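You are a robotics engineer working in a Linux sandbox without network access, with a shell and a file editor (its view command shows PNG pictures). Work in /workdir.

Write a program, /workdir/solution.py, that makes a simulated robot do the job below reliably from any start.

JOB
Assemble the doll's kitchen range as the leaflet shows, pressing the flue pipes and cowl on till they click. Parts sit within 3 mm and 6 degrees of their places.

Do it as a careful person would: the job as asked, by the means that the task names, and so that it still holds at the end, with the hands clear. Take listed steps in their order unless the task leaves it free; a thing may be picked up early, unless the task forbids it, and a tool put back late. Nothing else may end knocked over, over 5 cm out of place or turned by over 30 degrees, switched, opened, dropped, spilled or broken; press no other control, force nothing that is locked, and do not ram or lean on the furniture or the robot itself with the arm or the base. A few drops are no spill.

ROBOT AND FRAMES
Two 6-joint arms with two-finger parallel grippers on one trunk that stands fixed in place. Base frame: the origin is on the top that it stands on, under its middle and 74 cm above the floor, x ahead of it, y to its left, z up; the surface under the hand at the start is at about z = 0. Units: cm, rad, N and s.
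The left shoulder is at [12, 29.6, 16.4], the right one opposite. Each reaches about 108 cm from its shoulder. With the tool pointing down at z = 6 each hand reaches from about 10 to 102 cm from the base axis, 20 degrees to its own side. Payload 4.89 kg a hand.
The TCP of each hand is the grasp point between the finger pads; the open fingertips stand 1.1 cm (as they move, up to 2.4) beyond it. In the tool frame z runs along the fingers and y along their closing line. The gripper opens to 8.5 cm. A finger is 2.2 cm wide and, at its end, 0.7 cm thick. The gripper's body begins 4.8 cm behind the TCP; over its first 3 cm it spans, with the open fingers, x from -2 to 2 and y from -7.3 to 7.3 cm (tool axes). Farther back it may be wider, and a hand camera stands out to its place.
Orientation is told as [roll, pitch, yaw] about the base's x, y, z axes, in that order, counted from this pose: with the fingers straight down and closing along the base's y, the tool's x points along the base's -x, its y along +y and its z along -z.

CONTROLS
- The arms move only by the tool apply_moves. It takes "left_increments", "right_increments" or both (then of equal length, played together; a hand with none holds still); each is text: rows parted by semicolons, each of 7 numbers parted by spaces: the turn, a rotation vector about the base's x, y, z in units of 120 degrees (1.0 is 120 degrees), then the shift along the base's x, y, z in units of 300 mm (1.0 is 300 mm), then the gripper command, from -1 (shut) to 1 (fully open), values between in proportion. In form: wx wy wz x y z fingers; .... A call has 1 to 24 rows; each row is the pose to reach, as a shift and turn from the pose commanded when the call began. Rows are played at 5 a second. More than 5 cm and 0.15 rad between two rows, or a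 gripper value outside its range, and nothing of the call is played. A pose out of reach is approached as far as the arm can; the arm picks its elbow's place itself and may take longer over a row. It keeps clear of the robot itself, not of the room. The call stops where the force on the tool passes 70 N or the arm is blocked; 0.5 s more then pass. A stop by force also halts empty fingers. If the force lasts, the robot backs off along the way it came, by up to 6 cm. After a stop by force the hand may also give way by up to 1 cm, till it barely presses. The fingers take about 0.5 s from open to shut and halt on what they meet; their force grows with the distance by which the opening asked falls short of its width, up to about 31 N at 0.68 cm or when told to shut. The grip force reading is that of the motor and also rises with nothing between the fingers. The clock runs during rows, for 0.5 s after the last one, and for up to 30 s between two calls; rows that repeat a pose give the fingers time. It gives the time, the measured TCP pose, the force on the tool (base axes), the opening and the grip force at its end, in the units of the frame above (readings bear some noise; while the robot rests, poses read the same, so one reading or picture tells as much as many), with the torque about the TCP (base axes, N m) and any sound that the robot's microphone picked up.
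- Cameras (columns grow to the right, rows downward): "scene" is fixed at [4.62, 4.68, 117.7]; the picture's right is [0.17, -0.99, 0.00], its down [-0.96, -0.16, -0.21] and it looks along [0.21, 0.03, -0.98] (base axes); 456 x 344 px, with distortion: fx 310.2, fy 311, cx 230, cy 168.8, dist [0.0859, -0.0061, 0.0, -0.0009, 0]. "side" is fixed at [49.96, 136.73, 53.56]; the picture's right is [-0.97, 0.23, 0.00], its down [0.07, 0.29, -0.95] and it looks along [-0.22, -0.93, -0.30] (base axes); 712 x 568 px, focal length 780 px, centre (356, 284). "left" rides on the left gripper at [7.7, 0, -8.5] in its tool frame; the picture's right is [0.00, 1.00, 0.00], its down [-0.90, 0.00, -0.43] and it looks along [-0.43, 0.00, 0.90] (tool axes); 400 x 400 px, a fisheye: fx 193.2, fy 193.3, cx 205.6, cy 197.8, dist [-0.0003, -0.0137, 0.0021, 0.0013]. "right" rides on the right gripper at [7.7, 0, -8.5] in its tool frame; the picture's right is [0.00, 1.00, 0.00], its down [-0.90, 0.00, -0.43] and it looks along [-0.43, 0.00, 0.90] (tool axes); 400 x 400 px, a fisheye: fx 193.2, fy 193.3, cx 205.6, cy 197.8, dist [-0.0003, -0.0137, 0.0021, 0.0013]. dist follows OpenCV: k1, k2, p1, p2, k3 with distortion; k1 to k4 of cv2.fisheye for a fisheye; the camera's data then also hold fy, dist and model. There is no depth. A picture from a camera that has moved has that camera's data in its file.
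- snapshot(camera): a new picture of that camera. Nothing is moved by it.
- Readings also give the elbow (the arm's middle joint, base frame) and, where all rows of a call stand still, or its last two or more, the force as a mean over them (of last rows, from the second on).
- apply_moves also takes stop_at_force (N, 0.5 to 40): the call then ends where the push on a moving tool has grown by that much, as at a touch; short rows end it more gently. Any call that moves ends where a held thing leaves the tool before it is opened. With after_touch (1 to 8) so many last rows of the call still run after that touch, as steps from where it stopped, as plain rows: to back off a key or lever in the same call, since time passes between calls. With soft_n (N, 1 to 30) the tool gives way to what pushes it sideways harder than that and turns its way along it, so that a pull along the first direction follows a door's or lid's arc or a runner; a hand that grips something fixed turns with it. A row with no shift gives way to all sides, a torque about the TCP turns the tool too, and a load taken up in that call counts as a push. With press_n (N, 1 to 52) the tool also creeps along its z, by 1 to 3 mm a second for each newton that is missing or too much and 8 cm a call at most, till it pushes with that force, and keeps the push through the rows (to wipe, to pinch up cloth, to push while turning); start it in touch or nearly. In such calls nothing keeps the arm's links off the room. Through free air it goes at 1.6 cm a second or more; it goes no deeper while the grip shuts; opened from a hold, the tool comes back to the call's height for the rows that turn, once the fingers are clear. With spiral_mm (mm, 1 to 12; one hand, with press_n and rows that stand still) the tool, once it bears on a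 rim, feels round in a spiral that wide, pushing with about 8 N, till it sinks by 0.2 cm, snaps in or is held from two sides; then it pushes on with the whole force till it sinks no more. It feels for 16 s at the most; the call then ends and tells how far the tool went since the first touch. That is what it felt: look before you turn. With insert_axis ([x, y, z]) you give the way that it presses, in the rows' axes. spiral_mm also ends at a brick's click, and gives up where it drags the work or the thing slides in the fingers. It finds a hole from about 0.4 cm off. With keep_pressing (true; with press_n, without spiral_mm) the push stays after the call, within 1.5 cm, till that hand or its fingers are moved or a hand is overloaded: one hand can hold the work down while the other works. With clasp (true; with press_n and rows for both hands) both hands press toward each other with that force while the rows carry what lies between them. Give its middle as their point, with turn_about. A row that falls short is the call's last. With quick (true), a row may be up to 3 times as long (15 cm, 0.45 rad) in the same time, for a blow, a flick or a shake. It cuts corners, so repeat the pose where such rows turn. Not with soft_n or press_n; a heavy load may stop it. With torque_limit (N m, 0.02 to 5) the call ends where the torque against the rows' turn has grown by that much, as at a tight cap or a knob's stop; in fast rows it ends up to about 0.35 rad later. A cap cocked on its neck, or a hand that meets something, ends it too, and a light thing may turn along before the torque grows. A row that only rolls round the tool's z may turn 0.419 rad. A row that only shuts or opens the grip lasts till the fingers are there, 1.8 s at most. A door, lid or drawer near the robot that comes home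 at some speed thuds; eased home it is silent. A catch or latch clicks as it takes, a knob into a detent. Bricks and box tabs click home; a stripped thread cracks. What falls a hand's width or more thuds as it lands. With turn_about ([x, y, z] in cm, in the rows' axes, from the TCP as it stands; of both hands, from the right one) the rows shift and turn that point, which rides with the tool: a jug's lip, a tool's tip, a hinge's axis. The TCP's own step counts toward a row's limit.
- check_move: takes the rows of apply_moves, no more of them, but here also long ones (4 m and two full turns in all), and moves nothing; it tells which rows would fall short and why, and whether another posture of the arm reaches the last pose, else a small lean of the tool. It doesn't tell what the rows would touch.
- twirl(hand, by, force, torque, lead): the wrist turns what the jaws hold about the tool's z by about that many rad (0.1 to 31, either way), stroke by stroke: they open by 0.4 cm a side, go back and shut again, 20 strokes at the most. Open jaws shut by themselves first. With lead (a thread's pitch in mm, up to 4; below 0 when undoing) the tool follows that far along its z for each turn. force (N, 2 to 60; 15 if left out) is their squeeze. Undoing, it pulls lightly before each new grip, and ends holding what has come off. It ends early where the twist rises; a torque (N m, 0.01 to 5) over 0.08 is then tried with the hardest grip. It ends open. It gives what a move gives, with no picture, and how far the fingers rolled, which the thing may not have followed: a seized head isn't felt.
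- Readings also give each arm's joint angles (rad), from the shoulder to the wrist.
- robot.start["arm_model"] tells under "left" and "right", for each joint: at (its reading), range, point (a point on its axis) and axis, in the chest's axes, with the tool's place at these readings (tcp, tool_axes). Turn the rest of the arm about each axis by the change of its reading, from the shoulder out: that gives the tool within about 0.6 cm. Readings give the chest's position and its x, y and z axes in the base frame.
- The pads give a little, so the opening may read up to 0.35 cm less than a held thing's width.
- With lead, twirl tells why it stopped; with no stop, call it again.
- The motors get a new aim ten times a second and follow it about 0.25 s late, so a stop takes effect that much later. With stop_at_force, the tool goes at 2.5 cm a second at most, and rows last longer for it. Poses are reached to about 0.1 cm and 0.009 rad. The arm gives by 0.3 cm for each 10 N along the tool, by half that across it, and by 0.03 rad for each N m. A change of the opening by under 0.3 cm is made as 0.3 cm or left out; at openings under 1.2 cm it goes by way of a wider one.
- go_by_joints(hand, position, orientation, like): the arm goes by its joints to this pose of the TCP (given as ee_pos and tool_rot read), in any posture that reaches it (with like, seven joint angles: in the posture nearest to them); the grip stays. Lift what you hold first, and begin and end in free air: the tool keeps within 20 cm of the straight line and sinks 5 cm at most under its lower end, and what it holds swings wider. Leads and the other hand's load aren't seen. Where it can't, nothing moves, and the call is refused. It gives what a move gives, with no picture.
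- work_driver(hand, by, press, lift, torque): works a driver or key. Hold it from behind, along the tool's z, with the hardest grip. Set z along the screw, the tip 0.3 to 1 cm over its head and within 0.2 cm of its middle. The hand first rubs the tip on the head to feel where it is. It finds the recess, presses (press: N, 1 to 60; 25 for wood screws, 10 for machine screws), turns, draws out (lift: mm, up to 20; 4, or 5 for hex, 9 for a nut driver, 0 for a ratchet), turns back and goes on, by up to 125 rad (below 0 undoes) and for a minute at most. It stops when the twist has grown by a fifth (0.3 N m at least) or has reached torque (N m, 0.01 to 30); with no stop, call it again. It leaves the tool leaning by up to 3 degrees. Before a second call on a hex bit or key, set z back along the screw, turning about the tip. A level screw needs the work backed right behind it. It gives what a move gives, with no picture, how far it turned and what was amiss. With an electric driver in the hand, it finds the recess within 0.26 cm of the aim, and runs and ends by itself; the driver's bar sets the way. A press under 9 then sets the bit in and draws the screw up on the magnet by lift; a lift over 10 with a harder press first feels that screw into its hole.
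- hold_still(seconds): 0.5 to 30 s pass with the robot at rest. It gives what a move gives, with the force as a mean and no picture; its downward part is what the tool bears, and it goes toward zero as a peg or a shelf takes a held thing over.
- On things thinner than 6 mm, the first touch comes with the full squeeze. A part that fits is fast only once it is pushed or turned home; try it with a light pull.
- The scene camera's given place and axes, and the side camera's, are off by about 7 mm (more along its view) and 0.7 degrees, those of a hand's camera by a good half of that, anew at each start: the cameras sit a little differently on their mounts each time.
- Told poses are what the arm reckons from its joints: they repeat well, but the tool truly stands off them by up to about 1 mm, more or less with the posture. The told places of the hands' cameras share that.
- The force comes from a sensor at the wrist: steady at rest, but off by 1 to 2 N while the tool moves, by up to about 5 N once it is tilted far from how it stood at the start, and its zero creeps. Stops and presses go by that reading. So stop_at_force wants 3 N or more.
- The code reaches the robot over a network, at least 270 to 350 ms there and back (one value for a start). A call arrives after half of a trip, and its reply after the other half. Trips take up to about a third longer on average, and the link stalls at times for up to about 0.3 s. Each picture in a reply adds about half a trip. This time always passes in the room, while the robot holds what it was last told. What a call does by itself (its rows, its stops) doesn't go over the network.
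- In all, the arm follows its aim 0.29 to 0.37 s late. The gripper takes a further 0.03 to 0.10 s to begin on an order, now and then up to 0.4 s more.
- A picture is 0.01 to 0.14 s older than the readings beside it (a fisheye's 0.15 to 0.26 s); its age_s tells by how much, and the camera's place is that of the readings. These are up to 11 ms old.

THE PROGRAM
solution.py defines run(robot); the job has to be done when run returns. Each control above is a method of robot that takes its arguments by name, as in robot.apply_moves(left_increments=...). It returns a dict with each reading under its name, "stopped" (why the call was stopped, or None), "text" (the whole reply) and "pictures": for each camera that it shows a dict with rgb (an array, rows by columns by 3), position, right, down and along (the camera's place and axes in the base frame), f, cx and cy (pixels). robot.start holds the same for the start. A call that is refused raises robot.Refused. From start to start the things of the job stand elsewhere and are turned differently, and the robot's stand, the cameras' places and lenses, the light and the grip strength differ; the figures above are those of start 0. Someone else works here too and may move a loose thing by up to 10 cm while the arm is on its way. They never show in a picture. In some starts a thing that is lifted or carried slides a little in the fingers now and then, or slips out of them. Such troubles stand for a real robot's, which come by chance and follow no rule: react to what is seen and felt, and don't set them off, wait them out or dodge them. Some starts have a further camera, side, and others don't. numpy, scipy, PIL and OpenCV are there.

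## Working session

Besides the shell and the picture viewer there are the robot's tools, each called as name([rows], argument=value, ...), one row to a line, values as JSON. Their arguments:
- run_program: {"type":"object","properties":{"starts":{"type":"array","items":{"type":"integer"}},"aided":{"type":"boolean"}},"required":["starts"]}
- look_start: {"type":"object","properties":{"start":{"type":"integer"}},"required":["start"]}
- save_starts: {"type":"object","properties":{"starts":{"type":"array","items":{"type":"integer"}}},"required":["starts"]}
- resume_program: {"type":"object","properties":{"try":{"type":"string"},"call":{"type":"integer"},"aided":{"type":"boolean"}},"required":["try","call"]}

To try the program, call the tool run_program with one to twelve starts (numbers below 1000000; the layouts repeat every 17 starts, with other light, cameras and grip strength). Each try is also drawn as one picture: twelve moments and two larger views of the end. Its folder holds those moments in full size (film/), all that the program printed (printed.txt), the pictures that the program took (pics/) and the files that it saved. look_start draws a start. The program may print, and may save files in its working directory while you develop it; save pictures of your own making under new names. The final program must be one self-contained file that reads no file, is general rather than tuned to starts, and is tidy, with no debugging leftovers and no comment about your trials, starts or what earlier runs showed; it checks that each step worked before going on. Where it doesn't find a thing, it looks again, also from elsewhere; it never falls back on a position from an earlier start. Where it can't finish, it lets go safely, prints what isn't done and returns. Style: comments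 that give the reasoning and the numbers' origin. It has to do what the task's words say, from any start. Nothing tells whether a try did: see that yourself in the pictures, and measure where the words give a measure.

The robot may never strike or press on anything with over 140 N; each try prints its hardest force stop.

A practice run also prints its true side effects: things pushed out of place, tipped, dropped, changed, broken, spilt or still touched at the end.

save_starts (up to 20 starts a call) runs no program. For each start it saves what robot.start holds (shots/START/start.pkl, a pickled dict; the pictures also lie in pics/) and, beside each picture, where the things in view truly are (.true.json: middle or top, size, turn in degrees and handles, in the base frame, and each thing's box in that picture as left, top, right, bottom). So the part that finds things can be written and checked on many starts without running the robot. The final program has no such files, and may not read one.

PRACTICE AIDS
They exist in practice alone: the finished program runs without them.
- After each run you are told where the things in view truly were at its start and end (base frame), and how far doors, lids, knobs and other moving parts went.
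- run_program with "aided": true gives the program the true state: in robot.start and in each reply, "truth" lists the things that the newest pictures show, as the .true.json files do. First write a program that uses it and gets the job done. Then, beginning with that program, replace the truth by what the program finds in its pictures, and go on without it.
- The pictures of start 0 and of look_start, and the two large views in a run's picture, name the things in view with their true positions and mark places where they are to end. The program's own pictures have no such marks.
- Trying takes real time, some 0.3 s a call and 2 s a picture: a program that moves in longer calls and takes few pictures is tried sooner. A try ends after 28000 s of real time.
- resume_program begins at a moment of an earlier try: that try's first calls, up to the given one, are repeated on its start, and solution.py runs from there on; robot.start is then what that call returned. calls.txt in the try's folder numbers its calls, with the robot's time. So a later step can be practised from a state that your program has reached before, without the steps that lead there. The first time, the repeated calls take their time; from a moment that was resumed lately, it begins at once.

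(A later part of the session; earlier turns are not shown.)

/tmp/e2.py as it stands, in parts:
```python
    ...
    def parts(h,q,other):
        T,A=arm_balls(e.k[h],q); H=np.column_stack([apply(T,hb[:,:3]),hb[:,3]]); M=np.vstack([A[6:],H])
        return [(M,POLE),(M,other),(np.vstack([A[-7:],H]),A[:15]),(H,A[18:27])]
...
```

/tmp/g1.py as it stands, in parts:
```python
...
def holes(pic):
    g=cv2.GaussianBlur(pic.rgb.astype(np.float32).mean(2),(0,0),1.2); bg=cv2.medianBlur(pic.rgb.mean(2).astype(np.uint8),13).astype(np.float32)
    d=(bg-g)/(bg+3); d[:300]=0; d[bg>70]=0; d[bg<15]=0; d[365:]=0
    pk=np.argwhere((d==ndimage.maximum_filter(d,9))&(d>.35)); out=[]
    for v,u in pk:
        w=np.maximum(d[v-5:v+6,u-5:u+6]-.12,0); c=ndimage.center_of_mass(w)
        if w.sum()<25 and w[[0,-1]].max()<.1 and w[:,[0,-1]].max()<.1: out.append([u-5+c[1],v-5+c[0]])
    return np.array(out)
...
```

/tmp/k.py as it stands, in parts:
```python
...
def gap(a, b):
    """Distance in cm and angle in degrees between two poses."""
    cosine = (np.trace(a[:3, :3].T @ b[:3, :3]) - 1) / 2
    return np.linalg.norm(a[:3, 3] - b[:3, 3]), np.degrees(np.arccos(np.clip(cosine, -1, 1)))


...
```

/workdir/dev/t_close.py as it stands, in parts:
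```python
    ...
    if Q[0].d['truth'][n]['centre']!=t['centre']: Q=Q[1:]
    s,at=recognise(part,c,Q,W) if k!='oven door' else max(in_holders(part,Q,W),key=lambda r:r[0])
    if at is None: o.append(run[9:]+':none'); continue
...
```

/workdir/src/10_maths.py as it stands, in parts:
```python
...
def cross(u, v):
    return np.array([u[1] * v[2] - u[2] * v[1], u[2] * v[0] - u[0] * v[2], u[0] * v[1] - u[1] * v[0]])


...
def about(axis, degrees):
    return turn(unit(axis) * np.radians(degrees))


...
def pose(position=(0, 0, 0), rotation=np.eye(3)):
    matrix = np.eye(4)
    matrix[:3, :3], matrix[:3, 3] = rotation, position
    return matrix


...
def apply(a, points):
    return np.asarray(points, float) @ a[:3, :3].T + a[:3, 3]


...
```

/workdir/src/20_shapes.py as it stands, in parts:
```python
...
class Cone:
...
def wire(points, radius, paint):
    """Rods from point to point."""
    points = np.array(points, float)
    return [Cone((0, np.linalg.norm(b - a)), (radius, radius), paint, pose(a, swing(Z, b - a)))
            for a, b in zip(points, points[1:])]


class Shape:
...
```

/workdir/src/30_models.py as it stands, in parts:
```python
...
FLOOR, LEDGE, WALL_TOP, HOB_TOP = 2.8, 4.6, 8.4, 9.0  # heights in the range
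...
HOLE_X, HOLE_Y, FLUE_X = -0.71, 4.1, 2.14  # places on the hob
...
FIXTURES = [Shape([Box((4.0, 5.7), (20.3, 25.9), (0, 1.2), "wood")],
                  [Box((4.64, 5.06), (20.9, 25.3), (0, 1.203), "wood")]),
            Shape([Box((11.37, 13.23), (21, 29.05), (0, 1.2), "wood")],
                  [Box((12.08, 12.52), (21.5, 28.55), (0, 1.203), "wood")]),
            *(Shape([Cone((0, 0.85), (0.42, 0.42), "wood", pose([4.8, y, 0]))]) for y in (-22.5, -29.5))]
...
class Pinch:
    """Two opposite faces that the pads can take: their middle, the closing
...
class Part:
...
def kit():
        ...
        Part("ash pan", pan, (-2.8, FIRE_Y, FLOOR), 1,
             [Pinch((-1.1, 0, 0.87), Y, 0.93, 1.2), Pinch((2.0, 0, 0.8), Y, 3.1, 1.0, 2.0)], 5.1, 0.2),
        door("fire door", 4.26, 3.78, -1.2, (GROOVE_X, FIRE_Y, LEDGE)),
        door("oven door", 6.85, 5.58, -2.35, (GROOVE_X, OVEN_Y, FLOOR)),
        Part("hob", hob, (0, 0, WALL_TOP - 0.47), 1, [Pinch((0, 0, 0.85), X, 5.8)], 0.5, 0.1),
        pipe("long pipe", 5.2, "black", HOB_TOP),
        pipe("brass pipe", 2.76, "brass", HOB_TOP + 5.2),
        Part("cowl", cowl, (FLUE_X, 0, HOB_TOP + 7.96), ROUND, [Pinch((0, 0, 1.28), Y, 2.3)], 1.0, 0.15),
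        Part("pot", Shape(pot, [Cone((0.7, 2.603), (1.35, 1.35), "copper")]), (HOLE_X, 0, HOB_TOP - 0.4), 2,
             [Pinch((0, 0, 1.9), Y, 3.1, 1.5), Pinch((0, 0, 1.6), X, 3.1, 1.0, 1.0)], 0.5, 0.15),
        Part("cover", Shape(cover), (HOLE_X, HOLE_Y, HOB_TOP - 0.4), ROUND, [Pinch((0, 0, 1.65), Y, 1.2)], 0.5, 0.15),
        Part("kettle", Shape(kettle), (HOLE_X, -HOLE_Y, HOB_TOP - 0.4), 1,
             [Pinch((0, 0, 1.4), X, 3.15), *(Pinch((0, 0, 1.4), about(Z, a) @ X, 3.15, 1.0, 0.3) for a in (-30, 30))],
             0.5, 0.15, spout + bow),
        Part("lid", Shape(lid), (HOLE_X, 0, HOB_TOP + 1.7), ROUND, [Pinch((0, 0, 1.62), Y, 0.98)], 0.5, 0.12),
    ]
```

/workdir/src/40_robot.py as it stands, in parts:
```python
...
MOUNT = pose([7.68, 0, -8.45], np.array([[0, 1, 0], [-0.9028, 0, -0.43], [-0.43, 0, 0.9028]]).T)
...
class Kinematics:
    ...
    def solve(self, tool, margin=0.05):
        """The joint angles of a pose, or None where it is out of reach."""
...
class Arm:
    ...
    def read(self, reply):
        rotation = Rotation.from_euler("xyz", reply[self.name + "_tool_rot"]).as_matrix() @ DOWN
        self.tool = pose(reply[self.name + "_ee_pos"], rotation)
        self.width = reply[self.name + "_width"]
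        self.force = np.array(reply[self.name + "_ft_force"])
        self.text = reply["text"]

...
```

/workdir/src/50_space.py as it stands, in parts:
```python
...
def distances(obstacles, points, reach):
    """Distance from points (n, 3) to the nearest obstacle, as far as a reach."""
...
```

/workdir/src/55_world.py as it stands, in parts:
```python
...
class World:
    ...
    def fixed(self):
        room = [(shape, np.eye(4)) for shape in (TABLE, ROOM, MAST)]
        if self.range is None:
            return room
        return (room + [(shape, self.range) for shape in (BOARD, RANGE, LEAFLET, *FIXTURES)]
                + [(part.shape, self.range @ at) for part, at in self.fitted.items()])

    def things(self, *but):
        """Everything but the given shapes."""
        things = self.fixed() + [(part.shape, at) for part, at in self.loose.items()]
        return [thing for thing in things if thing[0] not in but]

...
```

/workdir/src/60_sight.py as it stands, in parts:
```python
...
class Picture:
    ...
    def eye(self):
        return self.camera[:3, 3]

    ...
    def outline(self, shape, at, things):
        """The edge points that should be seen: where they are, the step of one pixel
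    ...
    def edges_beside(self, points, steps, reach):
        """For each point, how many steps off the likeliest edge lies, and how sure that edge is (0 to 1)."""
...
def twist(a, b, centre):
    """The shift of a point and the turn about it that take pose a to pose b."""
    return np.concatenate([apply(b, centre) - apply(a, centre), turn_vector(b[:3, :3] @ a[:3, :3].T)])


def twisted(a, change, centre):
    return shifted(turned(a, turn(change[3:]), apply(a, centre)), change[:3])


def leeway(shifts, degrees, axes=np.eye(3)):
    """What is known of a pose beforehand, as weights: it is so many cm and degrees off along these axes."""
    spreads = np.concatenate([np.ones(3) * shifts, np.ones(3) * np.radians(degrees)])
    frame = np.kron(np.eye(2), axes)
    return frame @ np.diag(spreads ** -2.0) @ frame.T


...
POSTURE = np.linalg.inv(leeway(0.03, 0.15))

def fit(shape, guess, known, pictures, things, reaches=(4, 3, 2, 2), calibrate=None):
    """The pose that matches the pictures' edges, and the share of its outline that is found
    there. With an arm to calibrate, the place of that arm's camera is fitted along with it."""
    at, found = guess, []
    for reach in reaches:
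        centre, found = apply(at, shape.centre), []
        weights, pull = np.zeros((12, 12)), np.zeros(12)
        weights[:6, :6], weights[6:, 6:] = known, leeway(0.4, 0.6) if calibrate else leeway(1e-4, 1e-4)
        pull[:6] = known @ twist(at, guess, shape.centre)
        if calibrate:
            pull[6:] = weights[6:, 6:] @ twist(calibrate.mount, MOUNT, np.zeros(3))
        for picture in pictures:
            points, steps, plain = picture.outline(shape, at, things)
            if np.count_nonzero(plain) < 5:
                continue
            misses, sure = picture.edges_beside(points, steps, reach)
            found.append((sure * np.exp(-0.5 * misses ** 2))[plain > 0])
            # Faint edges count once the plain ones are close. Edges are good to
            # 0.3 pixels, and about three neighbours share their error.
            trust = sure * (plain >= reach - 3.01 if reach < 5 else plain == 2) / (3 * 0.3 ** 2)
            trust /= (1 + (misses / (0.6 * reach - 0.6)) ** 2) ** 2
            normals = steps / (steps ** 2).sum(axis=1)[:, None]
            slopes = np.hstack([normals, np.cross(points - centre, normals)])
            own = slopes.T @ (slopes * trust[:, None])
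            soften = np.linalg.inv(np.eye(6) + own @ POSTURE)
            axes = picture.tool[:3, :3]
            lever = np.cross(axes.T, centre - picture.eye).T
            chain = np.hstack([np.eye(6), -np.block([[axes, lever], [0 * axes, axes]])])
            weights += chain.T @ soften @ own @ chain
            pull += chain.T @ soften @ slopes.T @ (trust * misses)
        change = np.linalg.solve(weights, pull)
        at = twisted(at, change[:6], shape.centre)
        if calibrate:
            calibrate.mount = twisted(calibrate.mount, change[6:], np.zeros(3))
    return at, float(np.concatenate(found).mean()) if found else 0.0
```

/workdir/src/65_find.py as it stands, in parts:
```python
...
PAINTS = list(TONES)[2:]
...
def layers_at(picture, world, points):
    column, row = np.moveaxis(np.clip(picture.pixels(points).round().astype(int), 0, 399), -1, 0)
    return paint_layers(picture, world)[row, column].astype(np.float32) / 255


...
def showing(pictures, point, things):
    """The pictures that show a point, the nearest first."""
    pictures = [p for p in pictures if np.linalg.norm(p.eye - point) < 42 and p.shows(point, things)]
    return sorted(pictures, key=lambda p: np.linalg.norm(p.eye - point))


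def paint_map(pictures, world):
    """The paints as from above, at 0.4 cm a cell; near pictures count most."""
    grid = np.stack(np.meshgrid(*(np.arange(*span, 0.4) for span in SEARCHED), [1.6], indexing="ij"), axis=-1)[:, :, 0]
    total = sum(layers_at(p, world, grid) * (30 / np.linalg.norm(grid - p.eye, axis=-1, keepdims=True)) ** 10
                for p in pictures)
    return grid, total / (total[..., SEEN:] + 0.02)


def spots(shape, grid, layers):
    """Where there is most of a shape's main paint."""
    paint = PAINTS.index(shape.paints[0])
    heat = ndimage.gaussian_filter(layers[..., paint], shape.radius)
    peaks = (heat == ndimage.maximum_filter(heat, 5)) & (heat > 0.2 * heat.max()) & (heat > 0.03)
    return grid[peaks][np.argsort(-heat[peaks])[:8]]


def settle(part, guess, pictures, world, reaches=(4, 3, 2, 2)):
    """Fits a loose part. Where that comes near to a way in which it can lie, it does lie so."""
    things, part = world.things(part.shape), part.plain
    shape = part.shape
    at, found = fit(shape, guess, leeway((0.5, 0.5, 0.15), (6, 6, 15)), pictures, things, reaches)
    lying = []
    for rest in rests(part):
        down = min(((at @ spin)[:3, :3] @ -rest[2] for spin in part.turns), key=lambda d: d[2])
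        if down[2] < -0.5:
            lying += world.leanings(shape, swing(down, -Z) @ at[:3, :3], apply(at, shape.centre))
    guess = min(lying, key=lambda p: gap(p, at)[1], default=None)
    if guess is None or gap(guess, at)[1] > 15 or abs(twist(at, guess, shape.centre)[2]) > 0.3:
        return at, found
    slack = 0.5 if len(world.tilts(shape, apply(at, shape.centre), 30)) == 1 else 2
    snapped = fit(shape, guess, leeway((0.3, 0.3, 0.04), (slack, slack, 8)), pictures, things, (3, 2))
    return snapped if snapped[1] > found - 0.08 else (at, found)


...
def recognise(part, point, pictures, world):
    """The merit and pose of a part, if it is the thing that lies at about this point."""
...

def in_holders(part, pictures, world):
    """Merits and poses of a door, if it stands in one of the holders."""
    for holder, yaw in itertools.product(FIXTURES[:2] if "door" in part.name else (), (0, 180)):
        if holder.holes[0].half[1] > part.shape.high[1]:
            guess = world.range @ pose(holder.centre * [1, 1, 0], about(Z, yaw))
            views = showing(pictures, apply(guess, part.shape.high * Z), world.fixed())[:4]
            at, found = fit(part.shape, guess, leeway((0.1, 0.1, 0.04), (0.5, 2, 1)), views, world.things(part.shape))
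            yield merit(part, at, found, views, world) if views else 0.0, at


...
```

```bash
cd /workdir && python3 - <<'E'
s=open('src/30_models.py').read()
s=s.replace('''        Part("pot", Shape(pot, [Cone((0.7, 2.603), (1.35, 1.35), "copper")]), (HOLE_X, 0, HOB_TOP - 0.4), 2,
             [Pinch((0, 0, 1.9), Y, 3.1, 1.5), Pinch((0, 0, 1.6), X, 3.1, 1.0, 1.0)], 0.5, 0.15),''','''        Part("pot", pot, (HOLE_X, 0, HOB_TOP - 0.4), 2,
             [Pinch((0, 0, 1.9), Y, 3.1, 1.5), Pinch((0, 0, 1.6), X, 3.1, 1.0, 1.0)], 0.5, 0.15,
             wire(handle, 0.06, "brass") + wire(handle * [1, -1, 1], 0.06, "brass")),''')
open('src/30_models.py','w').write(s)
E
sed -i '2i export OMP_NUM_THREADS=1 OPENBLAS_NUM_THREADS=1' py; cat py; time ./py dev/t_close.py
```

```text
#!/bin/sh
export OMP_NUM_THREADS=1 OPENBLAS_NUM_THREADS=1
PYTHONPATH=$PYTHONPATH:/workdir/dev OMP_NUM_THREADS=1 OPENBLAS_NUM_THREADS=1 exec python3 "$@"
grate 18:71/82 d0.1 t0(0) y0 | 20:47/44 d0.2 t0(0) y3 | 22:84/91 d0.0 t0(0) y0 | 25:71/76 d0.1 t12(13) y1 | 27:80/87 d0.0 t0(0) y0 | 29:58/58 d0.0 t0(0) y0 | 30:71/76 d0.1 t0(0) y0 | 31:82/90 d0.0 t0(0) y0 | 34:60/64 d0.1 t0(0) y0 | 38:73/80 d0.1 t0(0) y0 | 45:73/81 d0.0 t0(0) y0 | 49:69/75 d0.0 t14(15) y1
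coal 18:57/73 d0.0 t0(0) y0 | 20:53/74 d0.3 t27(0) y0 | 22:69/82 d0.0 t0(0) y0 | 25:66/87 d0.0 t6(0) y0 | 27:64/85 d0.0 t0(0) y0 | 29:65/80 d0.0 t2(0) y0 | 30:56/72 d0.1 t0(0) y0 | 31:66/85 d0.1 t0(0) y0 | 34:61/73 d0.1 t0(0) y0 | 38:60/76 d0.1 t0(0) y0 | 45:67/85 d0.1 t33(31) y0 | 49:69/87 d0.1 t0(0) y0
loaf tin 18:48/57 d0.2 t0(0) y11 | 20:53/67 d0.1 t1(0) y0 | 22:51/65 d0.2 t0(0) y-2 | 25:56/70 d0.0 t0(0) y0 | 27:47/66 d0.1 t0(0) y-1 | 29:50/62 d0.1 t0(0) y-3 | 30:47/53 d0.3 t0(0) y3 | 31:59/72 d0.0 t0(0) y0 | 34:54/71 d0.1 t0(0) y0 | 38:48/58 d0.1 t1(0) y6 | 45:59/73 d0.0 t12(13) y-1 | 49:55/67 d0.0 t0(0) y0
ash pan 18:58/60 d0.1 t0(0) y-3 | 20:62/72 d0.0 t0(0) y0 | 22:57/61 d0.1 t0(0) y4 | 25:64/71 d0.0 t0(0) y0 | 27:63/65 d0.1 t0(0) y0 | 29:61/62 d0.1 t0(0) y0 | 30:58/60 d0.1 t0(0) y-1 | 31:48/50 d0.3 t0(0) y4 | 34:60/63 d0.1 t0(0) y0 | 38:60/64 d0.1 t1(0) y0 | 45:55/56 d0.0 t0(0) y5 | 49:63/70 d0.1 t2(0) y0
fire door 18:81/84 d0.0 t89(90) y0 | 20:66/73 d0.0 t89(90) y0 | 22:90/92 d0.0 t89(90) y0 | 25:88/92 d0.0 t89(90) y0 | 27:82/87 d0.1 t89(90) y0 | 29:51/63 d0.2 t88(90) y0 | 30:79/90 d0.1 t90(90) y0 | 31:80/82 d0.1 t89(90) y0 | 34:83/85 d0.1 t89(90) y0 | 38:73/83 d0.1 t89(90) y0 | 45:86/88 d0.1 t89(90) y0 | 49:63/76 d0.0 t89(90) y0
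oven door 18:7/84 d1.0 t0(0) y-179 | 20:12/39 d0.2 t0(0) y0 | 22:8/76 d1.0 t0(0) y-178 | 25:12/60 d0.9 t0(0) y-179 | 29:6/51 d0.9 t1(0) y-179 | 30:7/87 d0.9 t0(0) y-179 | 31:17/79 d0.9 t0(0) y-179 | 38:15/68 d0.0 t1(0) y1 | 45:13/64 d0.1 t2(0) y0 | 49:8/55 d0.1 t0(0) y0
hob 18:75/83 d0.0 t0(0) y0 | 20:60/65 d0.1 t0(0) y0 | 22:52/78 d0.0 t1(0) y0 | 25:58/83 d0.0 t0(0) y0 | 27:55/79 d0.1 t0(0) y0 | 29:48/67 d0.0 t0(0) y0 | 30:70/77 d0.1 t0(0) y0 | 31:67/79 d0.0 t0(0) y0 | 34:63/72 d0.0 t0(0) y0 | 38:40/71 d0.0 t0(0) y0 | 45:79/87 d0.1 t0(0) y0 | 49:45/74 d0.0 t0(0) y0
cover 18:77/84 d0.0 t0(0) y0 | 20:72/78 d0.1 t2(0) y0 | 22:65/82 d0.0 t0(0) y0 | 25:73/85 d0.0 t0(0) y0 | 27:80/91 d0.0 t0(0) y0 | 29:79/92 d0.1 t0(0) y0 | 30:77/85 d0.0 t0(0) y0 | 31:81/92 d0.0 t0(0) y0 | 34:73/83 d0.1 t0(0) y0 | 38:41/57 d0.2 t31(30) y0 | 45:40/60 d0.1 t30(30) y0 | 49:67/75 d0.0 t0(0) y0
pot 18:47/48 d0.2 t2(0) y1 | 20:62/72 d0.2 t39(44) y-12 | 22:55/54 d0.1 t0(0) y-3 | 25:52/53 d0.0 t0(0) y0 | 27:61/71 d0.0 t2(0) y1 | 29:55/55 d0.1 t0(0) y1 | 30:50/62 d0.0 t0(0) y-1 | 31:45/68 d0.1 t0(0) y-1 | 34:53/67 d0.0 t0(0) y-1 | 38:44/55 d0.2 t0(0) y1 | 45:44/51 d0.1 t0(0) y4 | 49:51/69 d0.1 t0(0) y0
lid 18:67/89 d0.0 t7(7) y0 | 20:62/86 d0.1 t0(0) y0 | 22:64/90 d0.0 t0(0) y0 | 25:70/93 d0.1 t0(0) y0 | 27:63/89 d0.0 t0(0) y0 | 29:64/89 d0.0 t0(0) y0 | 30:67/84 d0.0 t0(0) y0 | 31:73/87 d0.0 t38(40) y0 | 34:56/91 d0.1 t0(0) y0 | 38:55/79 d0.1 t0(0) y0 | 45:60/85 d0.1 t0(0) y0 | 49:65/84 d0.1 t0(0) y0
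kettle 18:65/80 d0.0 t0(0) y1 | 20:60/74 d0.2 t0(0) y1 | 22:62/76 d0.1 t0(0) y0 | 25:64/79 d0.1 t1(0) y-1 | 27:59/70 d0.0 t1(0) y1 | 29:57/69 d0.0 t0(0) y0 | 30:59/71 d0.1 t0(0) y0 | 31:63/79 d0.1 t1(0) y0 | 34:55/68 d0.1 t1(0) y0 | 38:55/67 d0.2 t1(0) y1 | 45:56/65 d0.1 t0(0) y0 | 49:64/77 d0.0 t0(0) y0
long pipe 18:74/86 d0.1 t89(89) y1 | 20:70/83 d0.1 t89(89) y2 | 22:67/83 d0.0 t89(89) y2 | 25:69/87 d0.0 t89(90) y0 | 27:74/86 d0.0 t89(90) y0 | 29:73/89 d0.1 t89(89) y1 | 30:77/90 d0.0 t89(90) y0 | 31:71/87 d0.0 t89(89) y-2 | 34:72/88 d0.1 t89(89) y-1 | 38:69/86 d0.1 t89(89) y1 | 45:75/92 d0.2 t90(89) y-2 | 49:75/87 d0.0 t89(89) y-1
brass pipe 18:66/82 d0.0 t90(88) y3 | 20:47/59 d1.0 t90(88) y-4 | 22:68/79 d0.0 t90(88) y-4 | 25:68/76 d0.0 t89(88) y3 | 27:67/85 d0.1 t89(88) y3 | 29:66/79 d0.0 t90(88) y3 | 30:65/78 d0.1 t90(88) y-3 | 31:67/79 d0.1 t89(88) y-3 | 34:63/76 d0.1 t89(88) y4 | 38:62/69 d0.2 t89(88) y4 | 45:59/67 d0.0 t89(88) y4 | 49:68/81 d0.0 t90(88) y-4
cowl 18:80/95 d0.0 t0(0) y0 | 20:76/89 d0.1 t0(0) y0 | 22:79/92 d0.1 t0(0) y0 | 25:78/94 d0.0 t0(0) y0 | 27:80/93 d0.0 t0(0) y0 | 29:82/96 d0.0 t0(0) y0 | 30:79/94 d0.0 t0(0) y0 | 31:82/95 d0.0 t0(0) y0 | 34:76/92 d0.0 t0(0) y0 | 38:74/90 d0.2 t0(0) y0 | 45:79/92 d0.1 t0(0) y0 | 49:80/94 d0.0 t0(0) y0
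real	2m6.676s
user	1m59.164s
sys	0m7.542s
```

```bash
cd /workdir && python3 - <<'E'
s=open('src/60_sight.py').read()
a=s.index('def fit(')
s=s[:a]+'''def fit(shape, guess, known, pictures, things, reaches=(4, 3, 2, 2), calibrate=None):
    """The pose that matches the pictures' edges, and the share of its outline that is found
    there. With an arm to calibrate, the place of that arm's camera is fitted along with it."""
    at, found, prior = guess, [], np.zeros((12, 12))
    prior[:6, :6], prior[6:, 6:] = known, leeway(0.4, 0.6) if calibrate else leeway(1e-4, 1e-4)
    for reach in reaches:
        centre, found, views = apply(at, shape.centre), [], []
        for picture in pictures:
            points, steps, plain = picture.outline(shape, at, things)
            if np.count_nonzero(plain) < 5:
                continue
            misses, sure = picture.edges_beside(points, steps, reach)
            found.append((sure * np.exp(-0.5 * misses ** 2))[plain > 0])
            normals, axes = steps / (steps ** 2).sum(axis=1)[:, None], picture.tool[:3, :3]
            lever = np.cross(axes.T, centre - picture.eye).T
            # Faint edges count once the plain ones are close.
            views.append((np.hstack([normals, np.cross(points - centre, normals)]), misses,
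                          sure * (plain >= min(2, reach - 3)),
                          np.hstack([np.eye(6), -np.block([[axes, lever], [0 * axes, axes]])])))
        back = np.concatenate([twist(at, guess, shape.centre),
                               twist(calibrate.mount, MOUNT, np.zeros(3)) if calibrate else np.zeros(6)])
        change = np.zeros(12)
        for width in (2 * reach, reach, 0.6 * reach - 0.5, 0.6 * reach - 0.5):
            weights, pull = prior.copy(), prior @ back
            for slopes, misses, sure, chain in views:
                # Edges are good to 0.3 pixels, and about three neighbours share their error.
                trust = sure / (3 * 0.3 ** 2) / (1 + ((misses - slopes @ chain @ change) / width) ** 2) ** 2
                own = slopes.T @ (slopes * trust[:, None])
                softened = chain.T @ np.linalg.inv(np.eye(6) + own @ POSTURE)
                weights += softened @ own @ chain
                pull += softened @ slopes.T @ (trust * misses)
            change = np.linalg.solve(weights, pull)
        at = twisted(at, change[:6], shape.centre)
        if calibrate:
            calibrate.mount = twisted(calibrate.mount, change[6:], np.zeros(3))
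    return at, float(np.concatenate(found).mean()) if found else 0.0


'''
open('src/60_sight.py','w').write(s)
s=open('src/65_find.py').read()
s=s.replace('''    if guess is None or gap(guess, at)[1] > 15 or abs(twist(at, guess, shape.centre)[2]) > 0.3:''','''    if guess is None or gap(guess, at)[1] > 35:''')
s=s.replace("snapped[1] > found - 0.08","snapped[1] > found - 0.1")
a=s.index('def in_holders')
s=s[:a]+'''def in_holder(part, pictures, world):
    """The merit and pose of a door, if it stands in a holder. From above it
    shows little paint, so its edges tell, and its knob which way it faces."""
    shape, results = part.shape, [(0.0, None)]
    for holder, yaw in itertools.product(FIXTURES[:2] if "door" in part.name else (), (0, 180)):
        if abs(holder.holes[0].half[1] - shape.high[1]) < 0.5:
            guess = world.range @ pose(holder.centre * [1, 1, 0], about(Z, yaw))
            views = showing(pictures, apply(guess, shape.high * Z), world.fixed())[:4]
            at, found = fit(shape, guess, leeway((0.1, 0.1, 0.04), (0.5, 2, 1)), views, world.things(shape), (3, 3, 2, 2))
            knob_at = apply(at, part.pinches[1].point)
            brass = [layers_at(p, world, knob_at + 0.2 * np.vstack([np.eye(3), -np.eye(3)]))[:, PAINTS.index("brass")].mean()
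                     for p in views]
            results.append((found * (0.6 + 0.4 * max(brass, default=0)), at))
    return max(results, key=lambda r: r[0])


def identify(parts, pictures, world):
    """Enters the parts that the pictures show. Parts of one paint can pass
    for each other, so the places are shared out for the best sum of merits."""
    grid, layers = paint_map(pictures, world)
    places, claims = [], {}
    for row, part in enumerate(parts):
        results = [recognise(part, point, pictures, world) for point in spots(part.shape, grid, layers)]
        for score, at in results + [in_holder(part, pictures, world)]:
            if score > 0.2:
                middle = apply(at, part.shape.centre)
                column = next((i for i, p in enumerate(places) if np.linalg.norm(p - middle) < 1.6), len(places))
                places[column:column + 1] = [middle]
                claims[row, column] = max(claims.get((row, column), (0, None)), (score, at), key=lambda r: r[0])
    merits = np.array([[claims.get((row, column), [0])[0] for column in range(len(places))] for row in range(len(parts))])
    for row, column in sorted(zip(*linear_sum_assignment(-merits ** 2)), key=lambda pair: -merits[pair]):
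        others = [(part.shape, at) for part, at in world.loose.items()]
        if merits[row, column] and distances(others, places[column][None], 2)[0] > 0.9:
            world.loose[parts[row]] = claims[row, column][1]
    return [(*v,parts[k[0]]) for k,v in claims.items()]


'''
open('src/65_find.py','w').write(s)
E
sed -i 's/max(in_holders(part,Q,W),key=lambda r:r\[0\])/in_holder(part,Q,W)/' dev/t_close.py
(./py dev/t_close.py "loaf tin" "ash pan" coal grate > /tmp/o1 & ./py dev/t_close.py "oven door" pot  "brass pipe" > /tmp/o2; wait; cat /tmp/o1 /tmp/o2);  ./py dev/t_close.py "loaf tin" "brass pipe" >/dev/null
```

```text
grate 18:71/82 d0.1 t0(0) y0 | 20:56/56 d0.2 t0(0) y0 | 22:84/92 d0.0 t0(0) y0 | 25:71/76 d0.1 t12(13) y1 | 27:80/88 d0.0 t0(0) y0 | 29:58/58 d0.0 t1(0) y0 | 30:71/77 d0.1 t0(0) y0 | 31:81/91 d0.0 t0(0) y0 | 34:60/64 d0.1 t0(0) y0 | 38:73/80 d0.1 t0(0) y0 | 45:73/81 d0.0 t0(0) y0 | 49:69/75 d0.0 t14(15) y1
coal 18:58/73 d0.0 t1(0) y0 | 20:53/69 d0.2 t0(0) y0 | 22:69/82 d0.0 t0(0) y0 | 25:66/87 d0.0 t6(0) y0 | 27:64/85 d0.0 t0(0) y0 | 29:66/82 d0.1 t4(0) y0 | 30:57/73 d0.1 t0(0) y0 | 31:67/85 d0.1 t0(0) y0 | 34:62/74 d0.1 t0(0) y0 | 38:59/75 d0.1 t0(0) y0 | 45:62/76 d0.1 t25(31) y0 | 49:70/87 d0.1 t0(0) y0
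loaf tin 18:55/65 d0.2 t1(0) y1 | 20:54/69 d0.1 t0(0) y1 | 22:57/75 d0.0 t0(0) y0 | 25:56/71 d0.0 t0(0) y0 | 27:48/66 d0.1 t0(0) y0 | 29:52/66 d0.1 t1(0) y0 | 30:54/66 d0.1 t0(0) y-2 | 31:58/69 d0.0 t0(0) y0 | 34:54/72 d0.1 t1(0) y0 | 38:56/73 d0.1 t1(0) y0 | 45:57/74 d0.1 t13(13) y-1 | 49:56/67 d0.0 t0(0) y0
ash pan 18:67/75 d0.0 t0(0) y0 | 20:62/72 d0.0 t1(0) y-1 | 22:66/74 d0.1 t1(0) y0 | 25:64/71 d0.0 t0(0) y0 | 27:63/65 d0.1 t1(0) y0 | 29:59/60 d0.1 t0(0) y0 | 30:63/69 d0.2 t0(0) y1 | 31:60/71 d0.1 t0(0) y0 | 34:60/65 d0.1 t1(0) y0 | 38:59/65 d0.1 t1(0) y0 | 45:66/73 d0.0 t0(0) y0 | 49:62/73 d0.1 t5(0) y0
oven door 18:53/85 d1.0 t0(0) y-179 | 20:25/36 d0.9 t0(0) y179 | 22:47/79 d0.9 t0(0) y-179 | 25:36/60 d0.9 t0(0) y-179 | 29:30/52 d0.9 t1(0) y-179 | 30:47/73 d1.0 t0(0) y-178 | 31:43/72 d0.9 t0(0) y-179 | 38:44/73 d1.0 t0(0) y-179 | 45:39/66 d0.9 t1(0) y179 | 49:41/58 d0.0 t0(0) y0
pot 18:48/49 d0.1 t0(0) y3 | 20:64/76 d0.2 t44(44) y-16 | 22:56/55 d0.1 t1(0) y-1 | 25:53/54 d0.0 t0(0) y0 | 27:54/62 d0.0 t4(0) y-5 | 29:53/56 d0.1 t0(0) y1 | 30:50/63 d0.0 t0(0) y0 | 31:45/69 d0.1 t0(0) y0 | 34:52/64 d0.1 t1(0) y0 | 38:45/60 d0.2 t0(0) y0 | 45:42/51 d0.1 t1(0) y4 | 49:50/69 d0.1 t0(0) y0
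brass pipe 18:65/82 d0.0 t90(88) y3 | 20:47/59 d1.0 t90(88) y-3 | 22:68/79 d0.0 t89(88) y-3 | 25:68/76 d0.0 t89(88) y2 | 27:67/86 d0.1 t89(88) y3 | 29:65/79 d0.0 t90(88) y3 | 30:66/80 d0.1 t90(88) y-4 | 31:67/79 d0.1 t89(88) y-3 | 34:63/76 d0.1 t89(88) y4 | 38:61/70 d0.2 t89(88) y4 | 45:58/67 d0.0 t89(88) y4 | 49:68/82 d0.0 t90(88) y-4
```

```bash
cd /workdir && ls -la src dev && wc -l src/*.py
```

```text
dev:
total 128
drwxr-xr-x 2 agent agent  4096 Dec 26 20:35 .
drwxr-xr-x 9 agent agent  4096 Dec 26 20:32 ..
-rw-r--r-- 1 agent agent  2090 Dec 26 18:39 base0.py
-rwxr-xr-x 1 agent agent   173 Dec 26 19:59 build.sh
-rw-r--r-- 1 agent agent  8323 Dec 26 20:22 cal.pkl
-rw-r--r-- 1 agent agent  2122 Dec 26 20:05 e4.py
-rw-r--r-- 1 agent agent  2753 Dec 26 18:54 kin0.py
-rw-r--r-- 1 agent agent  1758 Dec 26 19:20 lay.py
-rw-r--r-- 1 agent agent  7914 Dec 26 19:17 meas.py
-rwxr-xr-x 1 agent agent   135 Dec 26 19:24 mk0.sh
-rw-r--r-- 1 agent agent  1320 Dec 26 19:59 mock.py
-rw-r--r-- 1 agent agent  8000 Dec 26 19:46 mv0.py
-rw-r--r-- 1 agent agent  1795 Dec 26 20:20 off.py
-rw-r--r-- 1 agent agent  2348 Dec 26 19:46 p0.py
-rw-r--r-- 1 agent agent  1708 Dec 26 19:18 p1.py
-rw-r--r-- 1 agent agent  1496 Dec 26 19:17 par0.pkl
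-rw-r--r-- 1 agent agent 17582 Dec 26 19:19 parts.pkl
-rw-r--r-- 1 agent agent  1810 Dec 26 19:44 prb.py
-rw-r--r-- 1 agent agent  5639 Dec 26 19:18 prt.py
-rw-r--r-- 1 agent agent  1160 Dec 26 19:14 rng.py
-rw-r--r-- 1 agent agent  1358 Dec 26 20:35 t_close.py
-rw-r--r-- 1 agent agent  1326 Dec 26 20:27 t_find.py
-rw-r--r-- 1 agent agent  1187 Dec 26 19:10 vw.py

src:
total 88
drwxr-xr-x 2 agent agent  4096 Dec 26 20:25 .
drwxr-xr-x 9 agent agent  4096 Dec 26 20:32 ..
-rw-r--r-- 1 agent agent  2396 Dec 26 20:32 10_maths.py
-rw-r--r-- 1 agent agent  8335 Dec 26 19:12 20_shapes.py
-rw-r--r-- 1 agent agent  9239 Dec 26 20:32 30_models.py
-rw-r--r-- 1 agent agent 10699 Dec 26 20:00 40_robot.py
-rw-r--r-- 1 agent agent  7235 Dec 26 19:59 50_space.py
-rw-r--r-- 1 agent agent  3705 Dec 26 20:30 55_world.py
-rw-r--r-- 1 agent agent  9935 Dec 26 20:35 60_sight.py
-rw-r--r-- 1 agent agent 14593 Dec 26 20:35 65_find.py
   83 src/10_maths.py
  172 src/20_shapes.py
  153 src/30_models.py
  209 src/40_robot.py
  144 src/50_space.py
   75 src/55_world.py
  172 src/60_sight.py
  254 src/65_find.py
 1262 total
```

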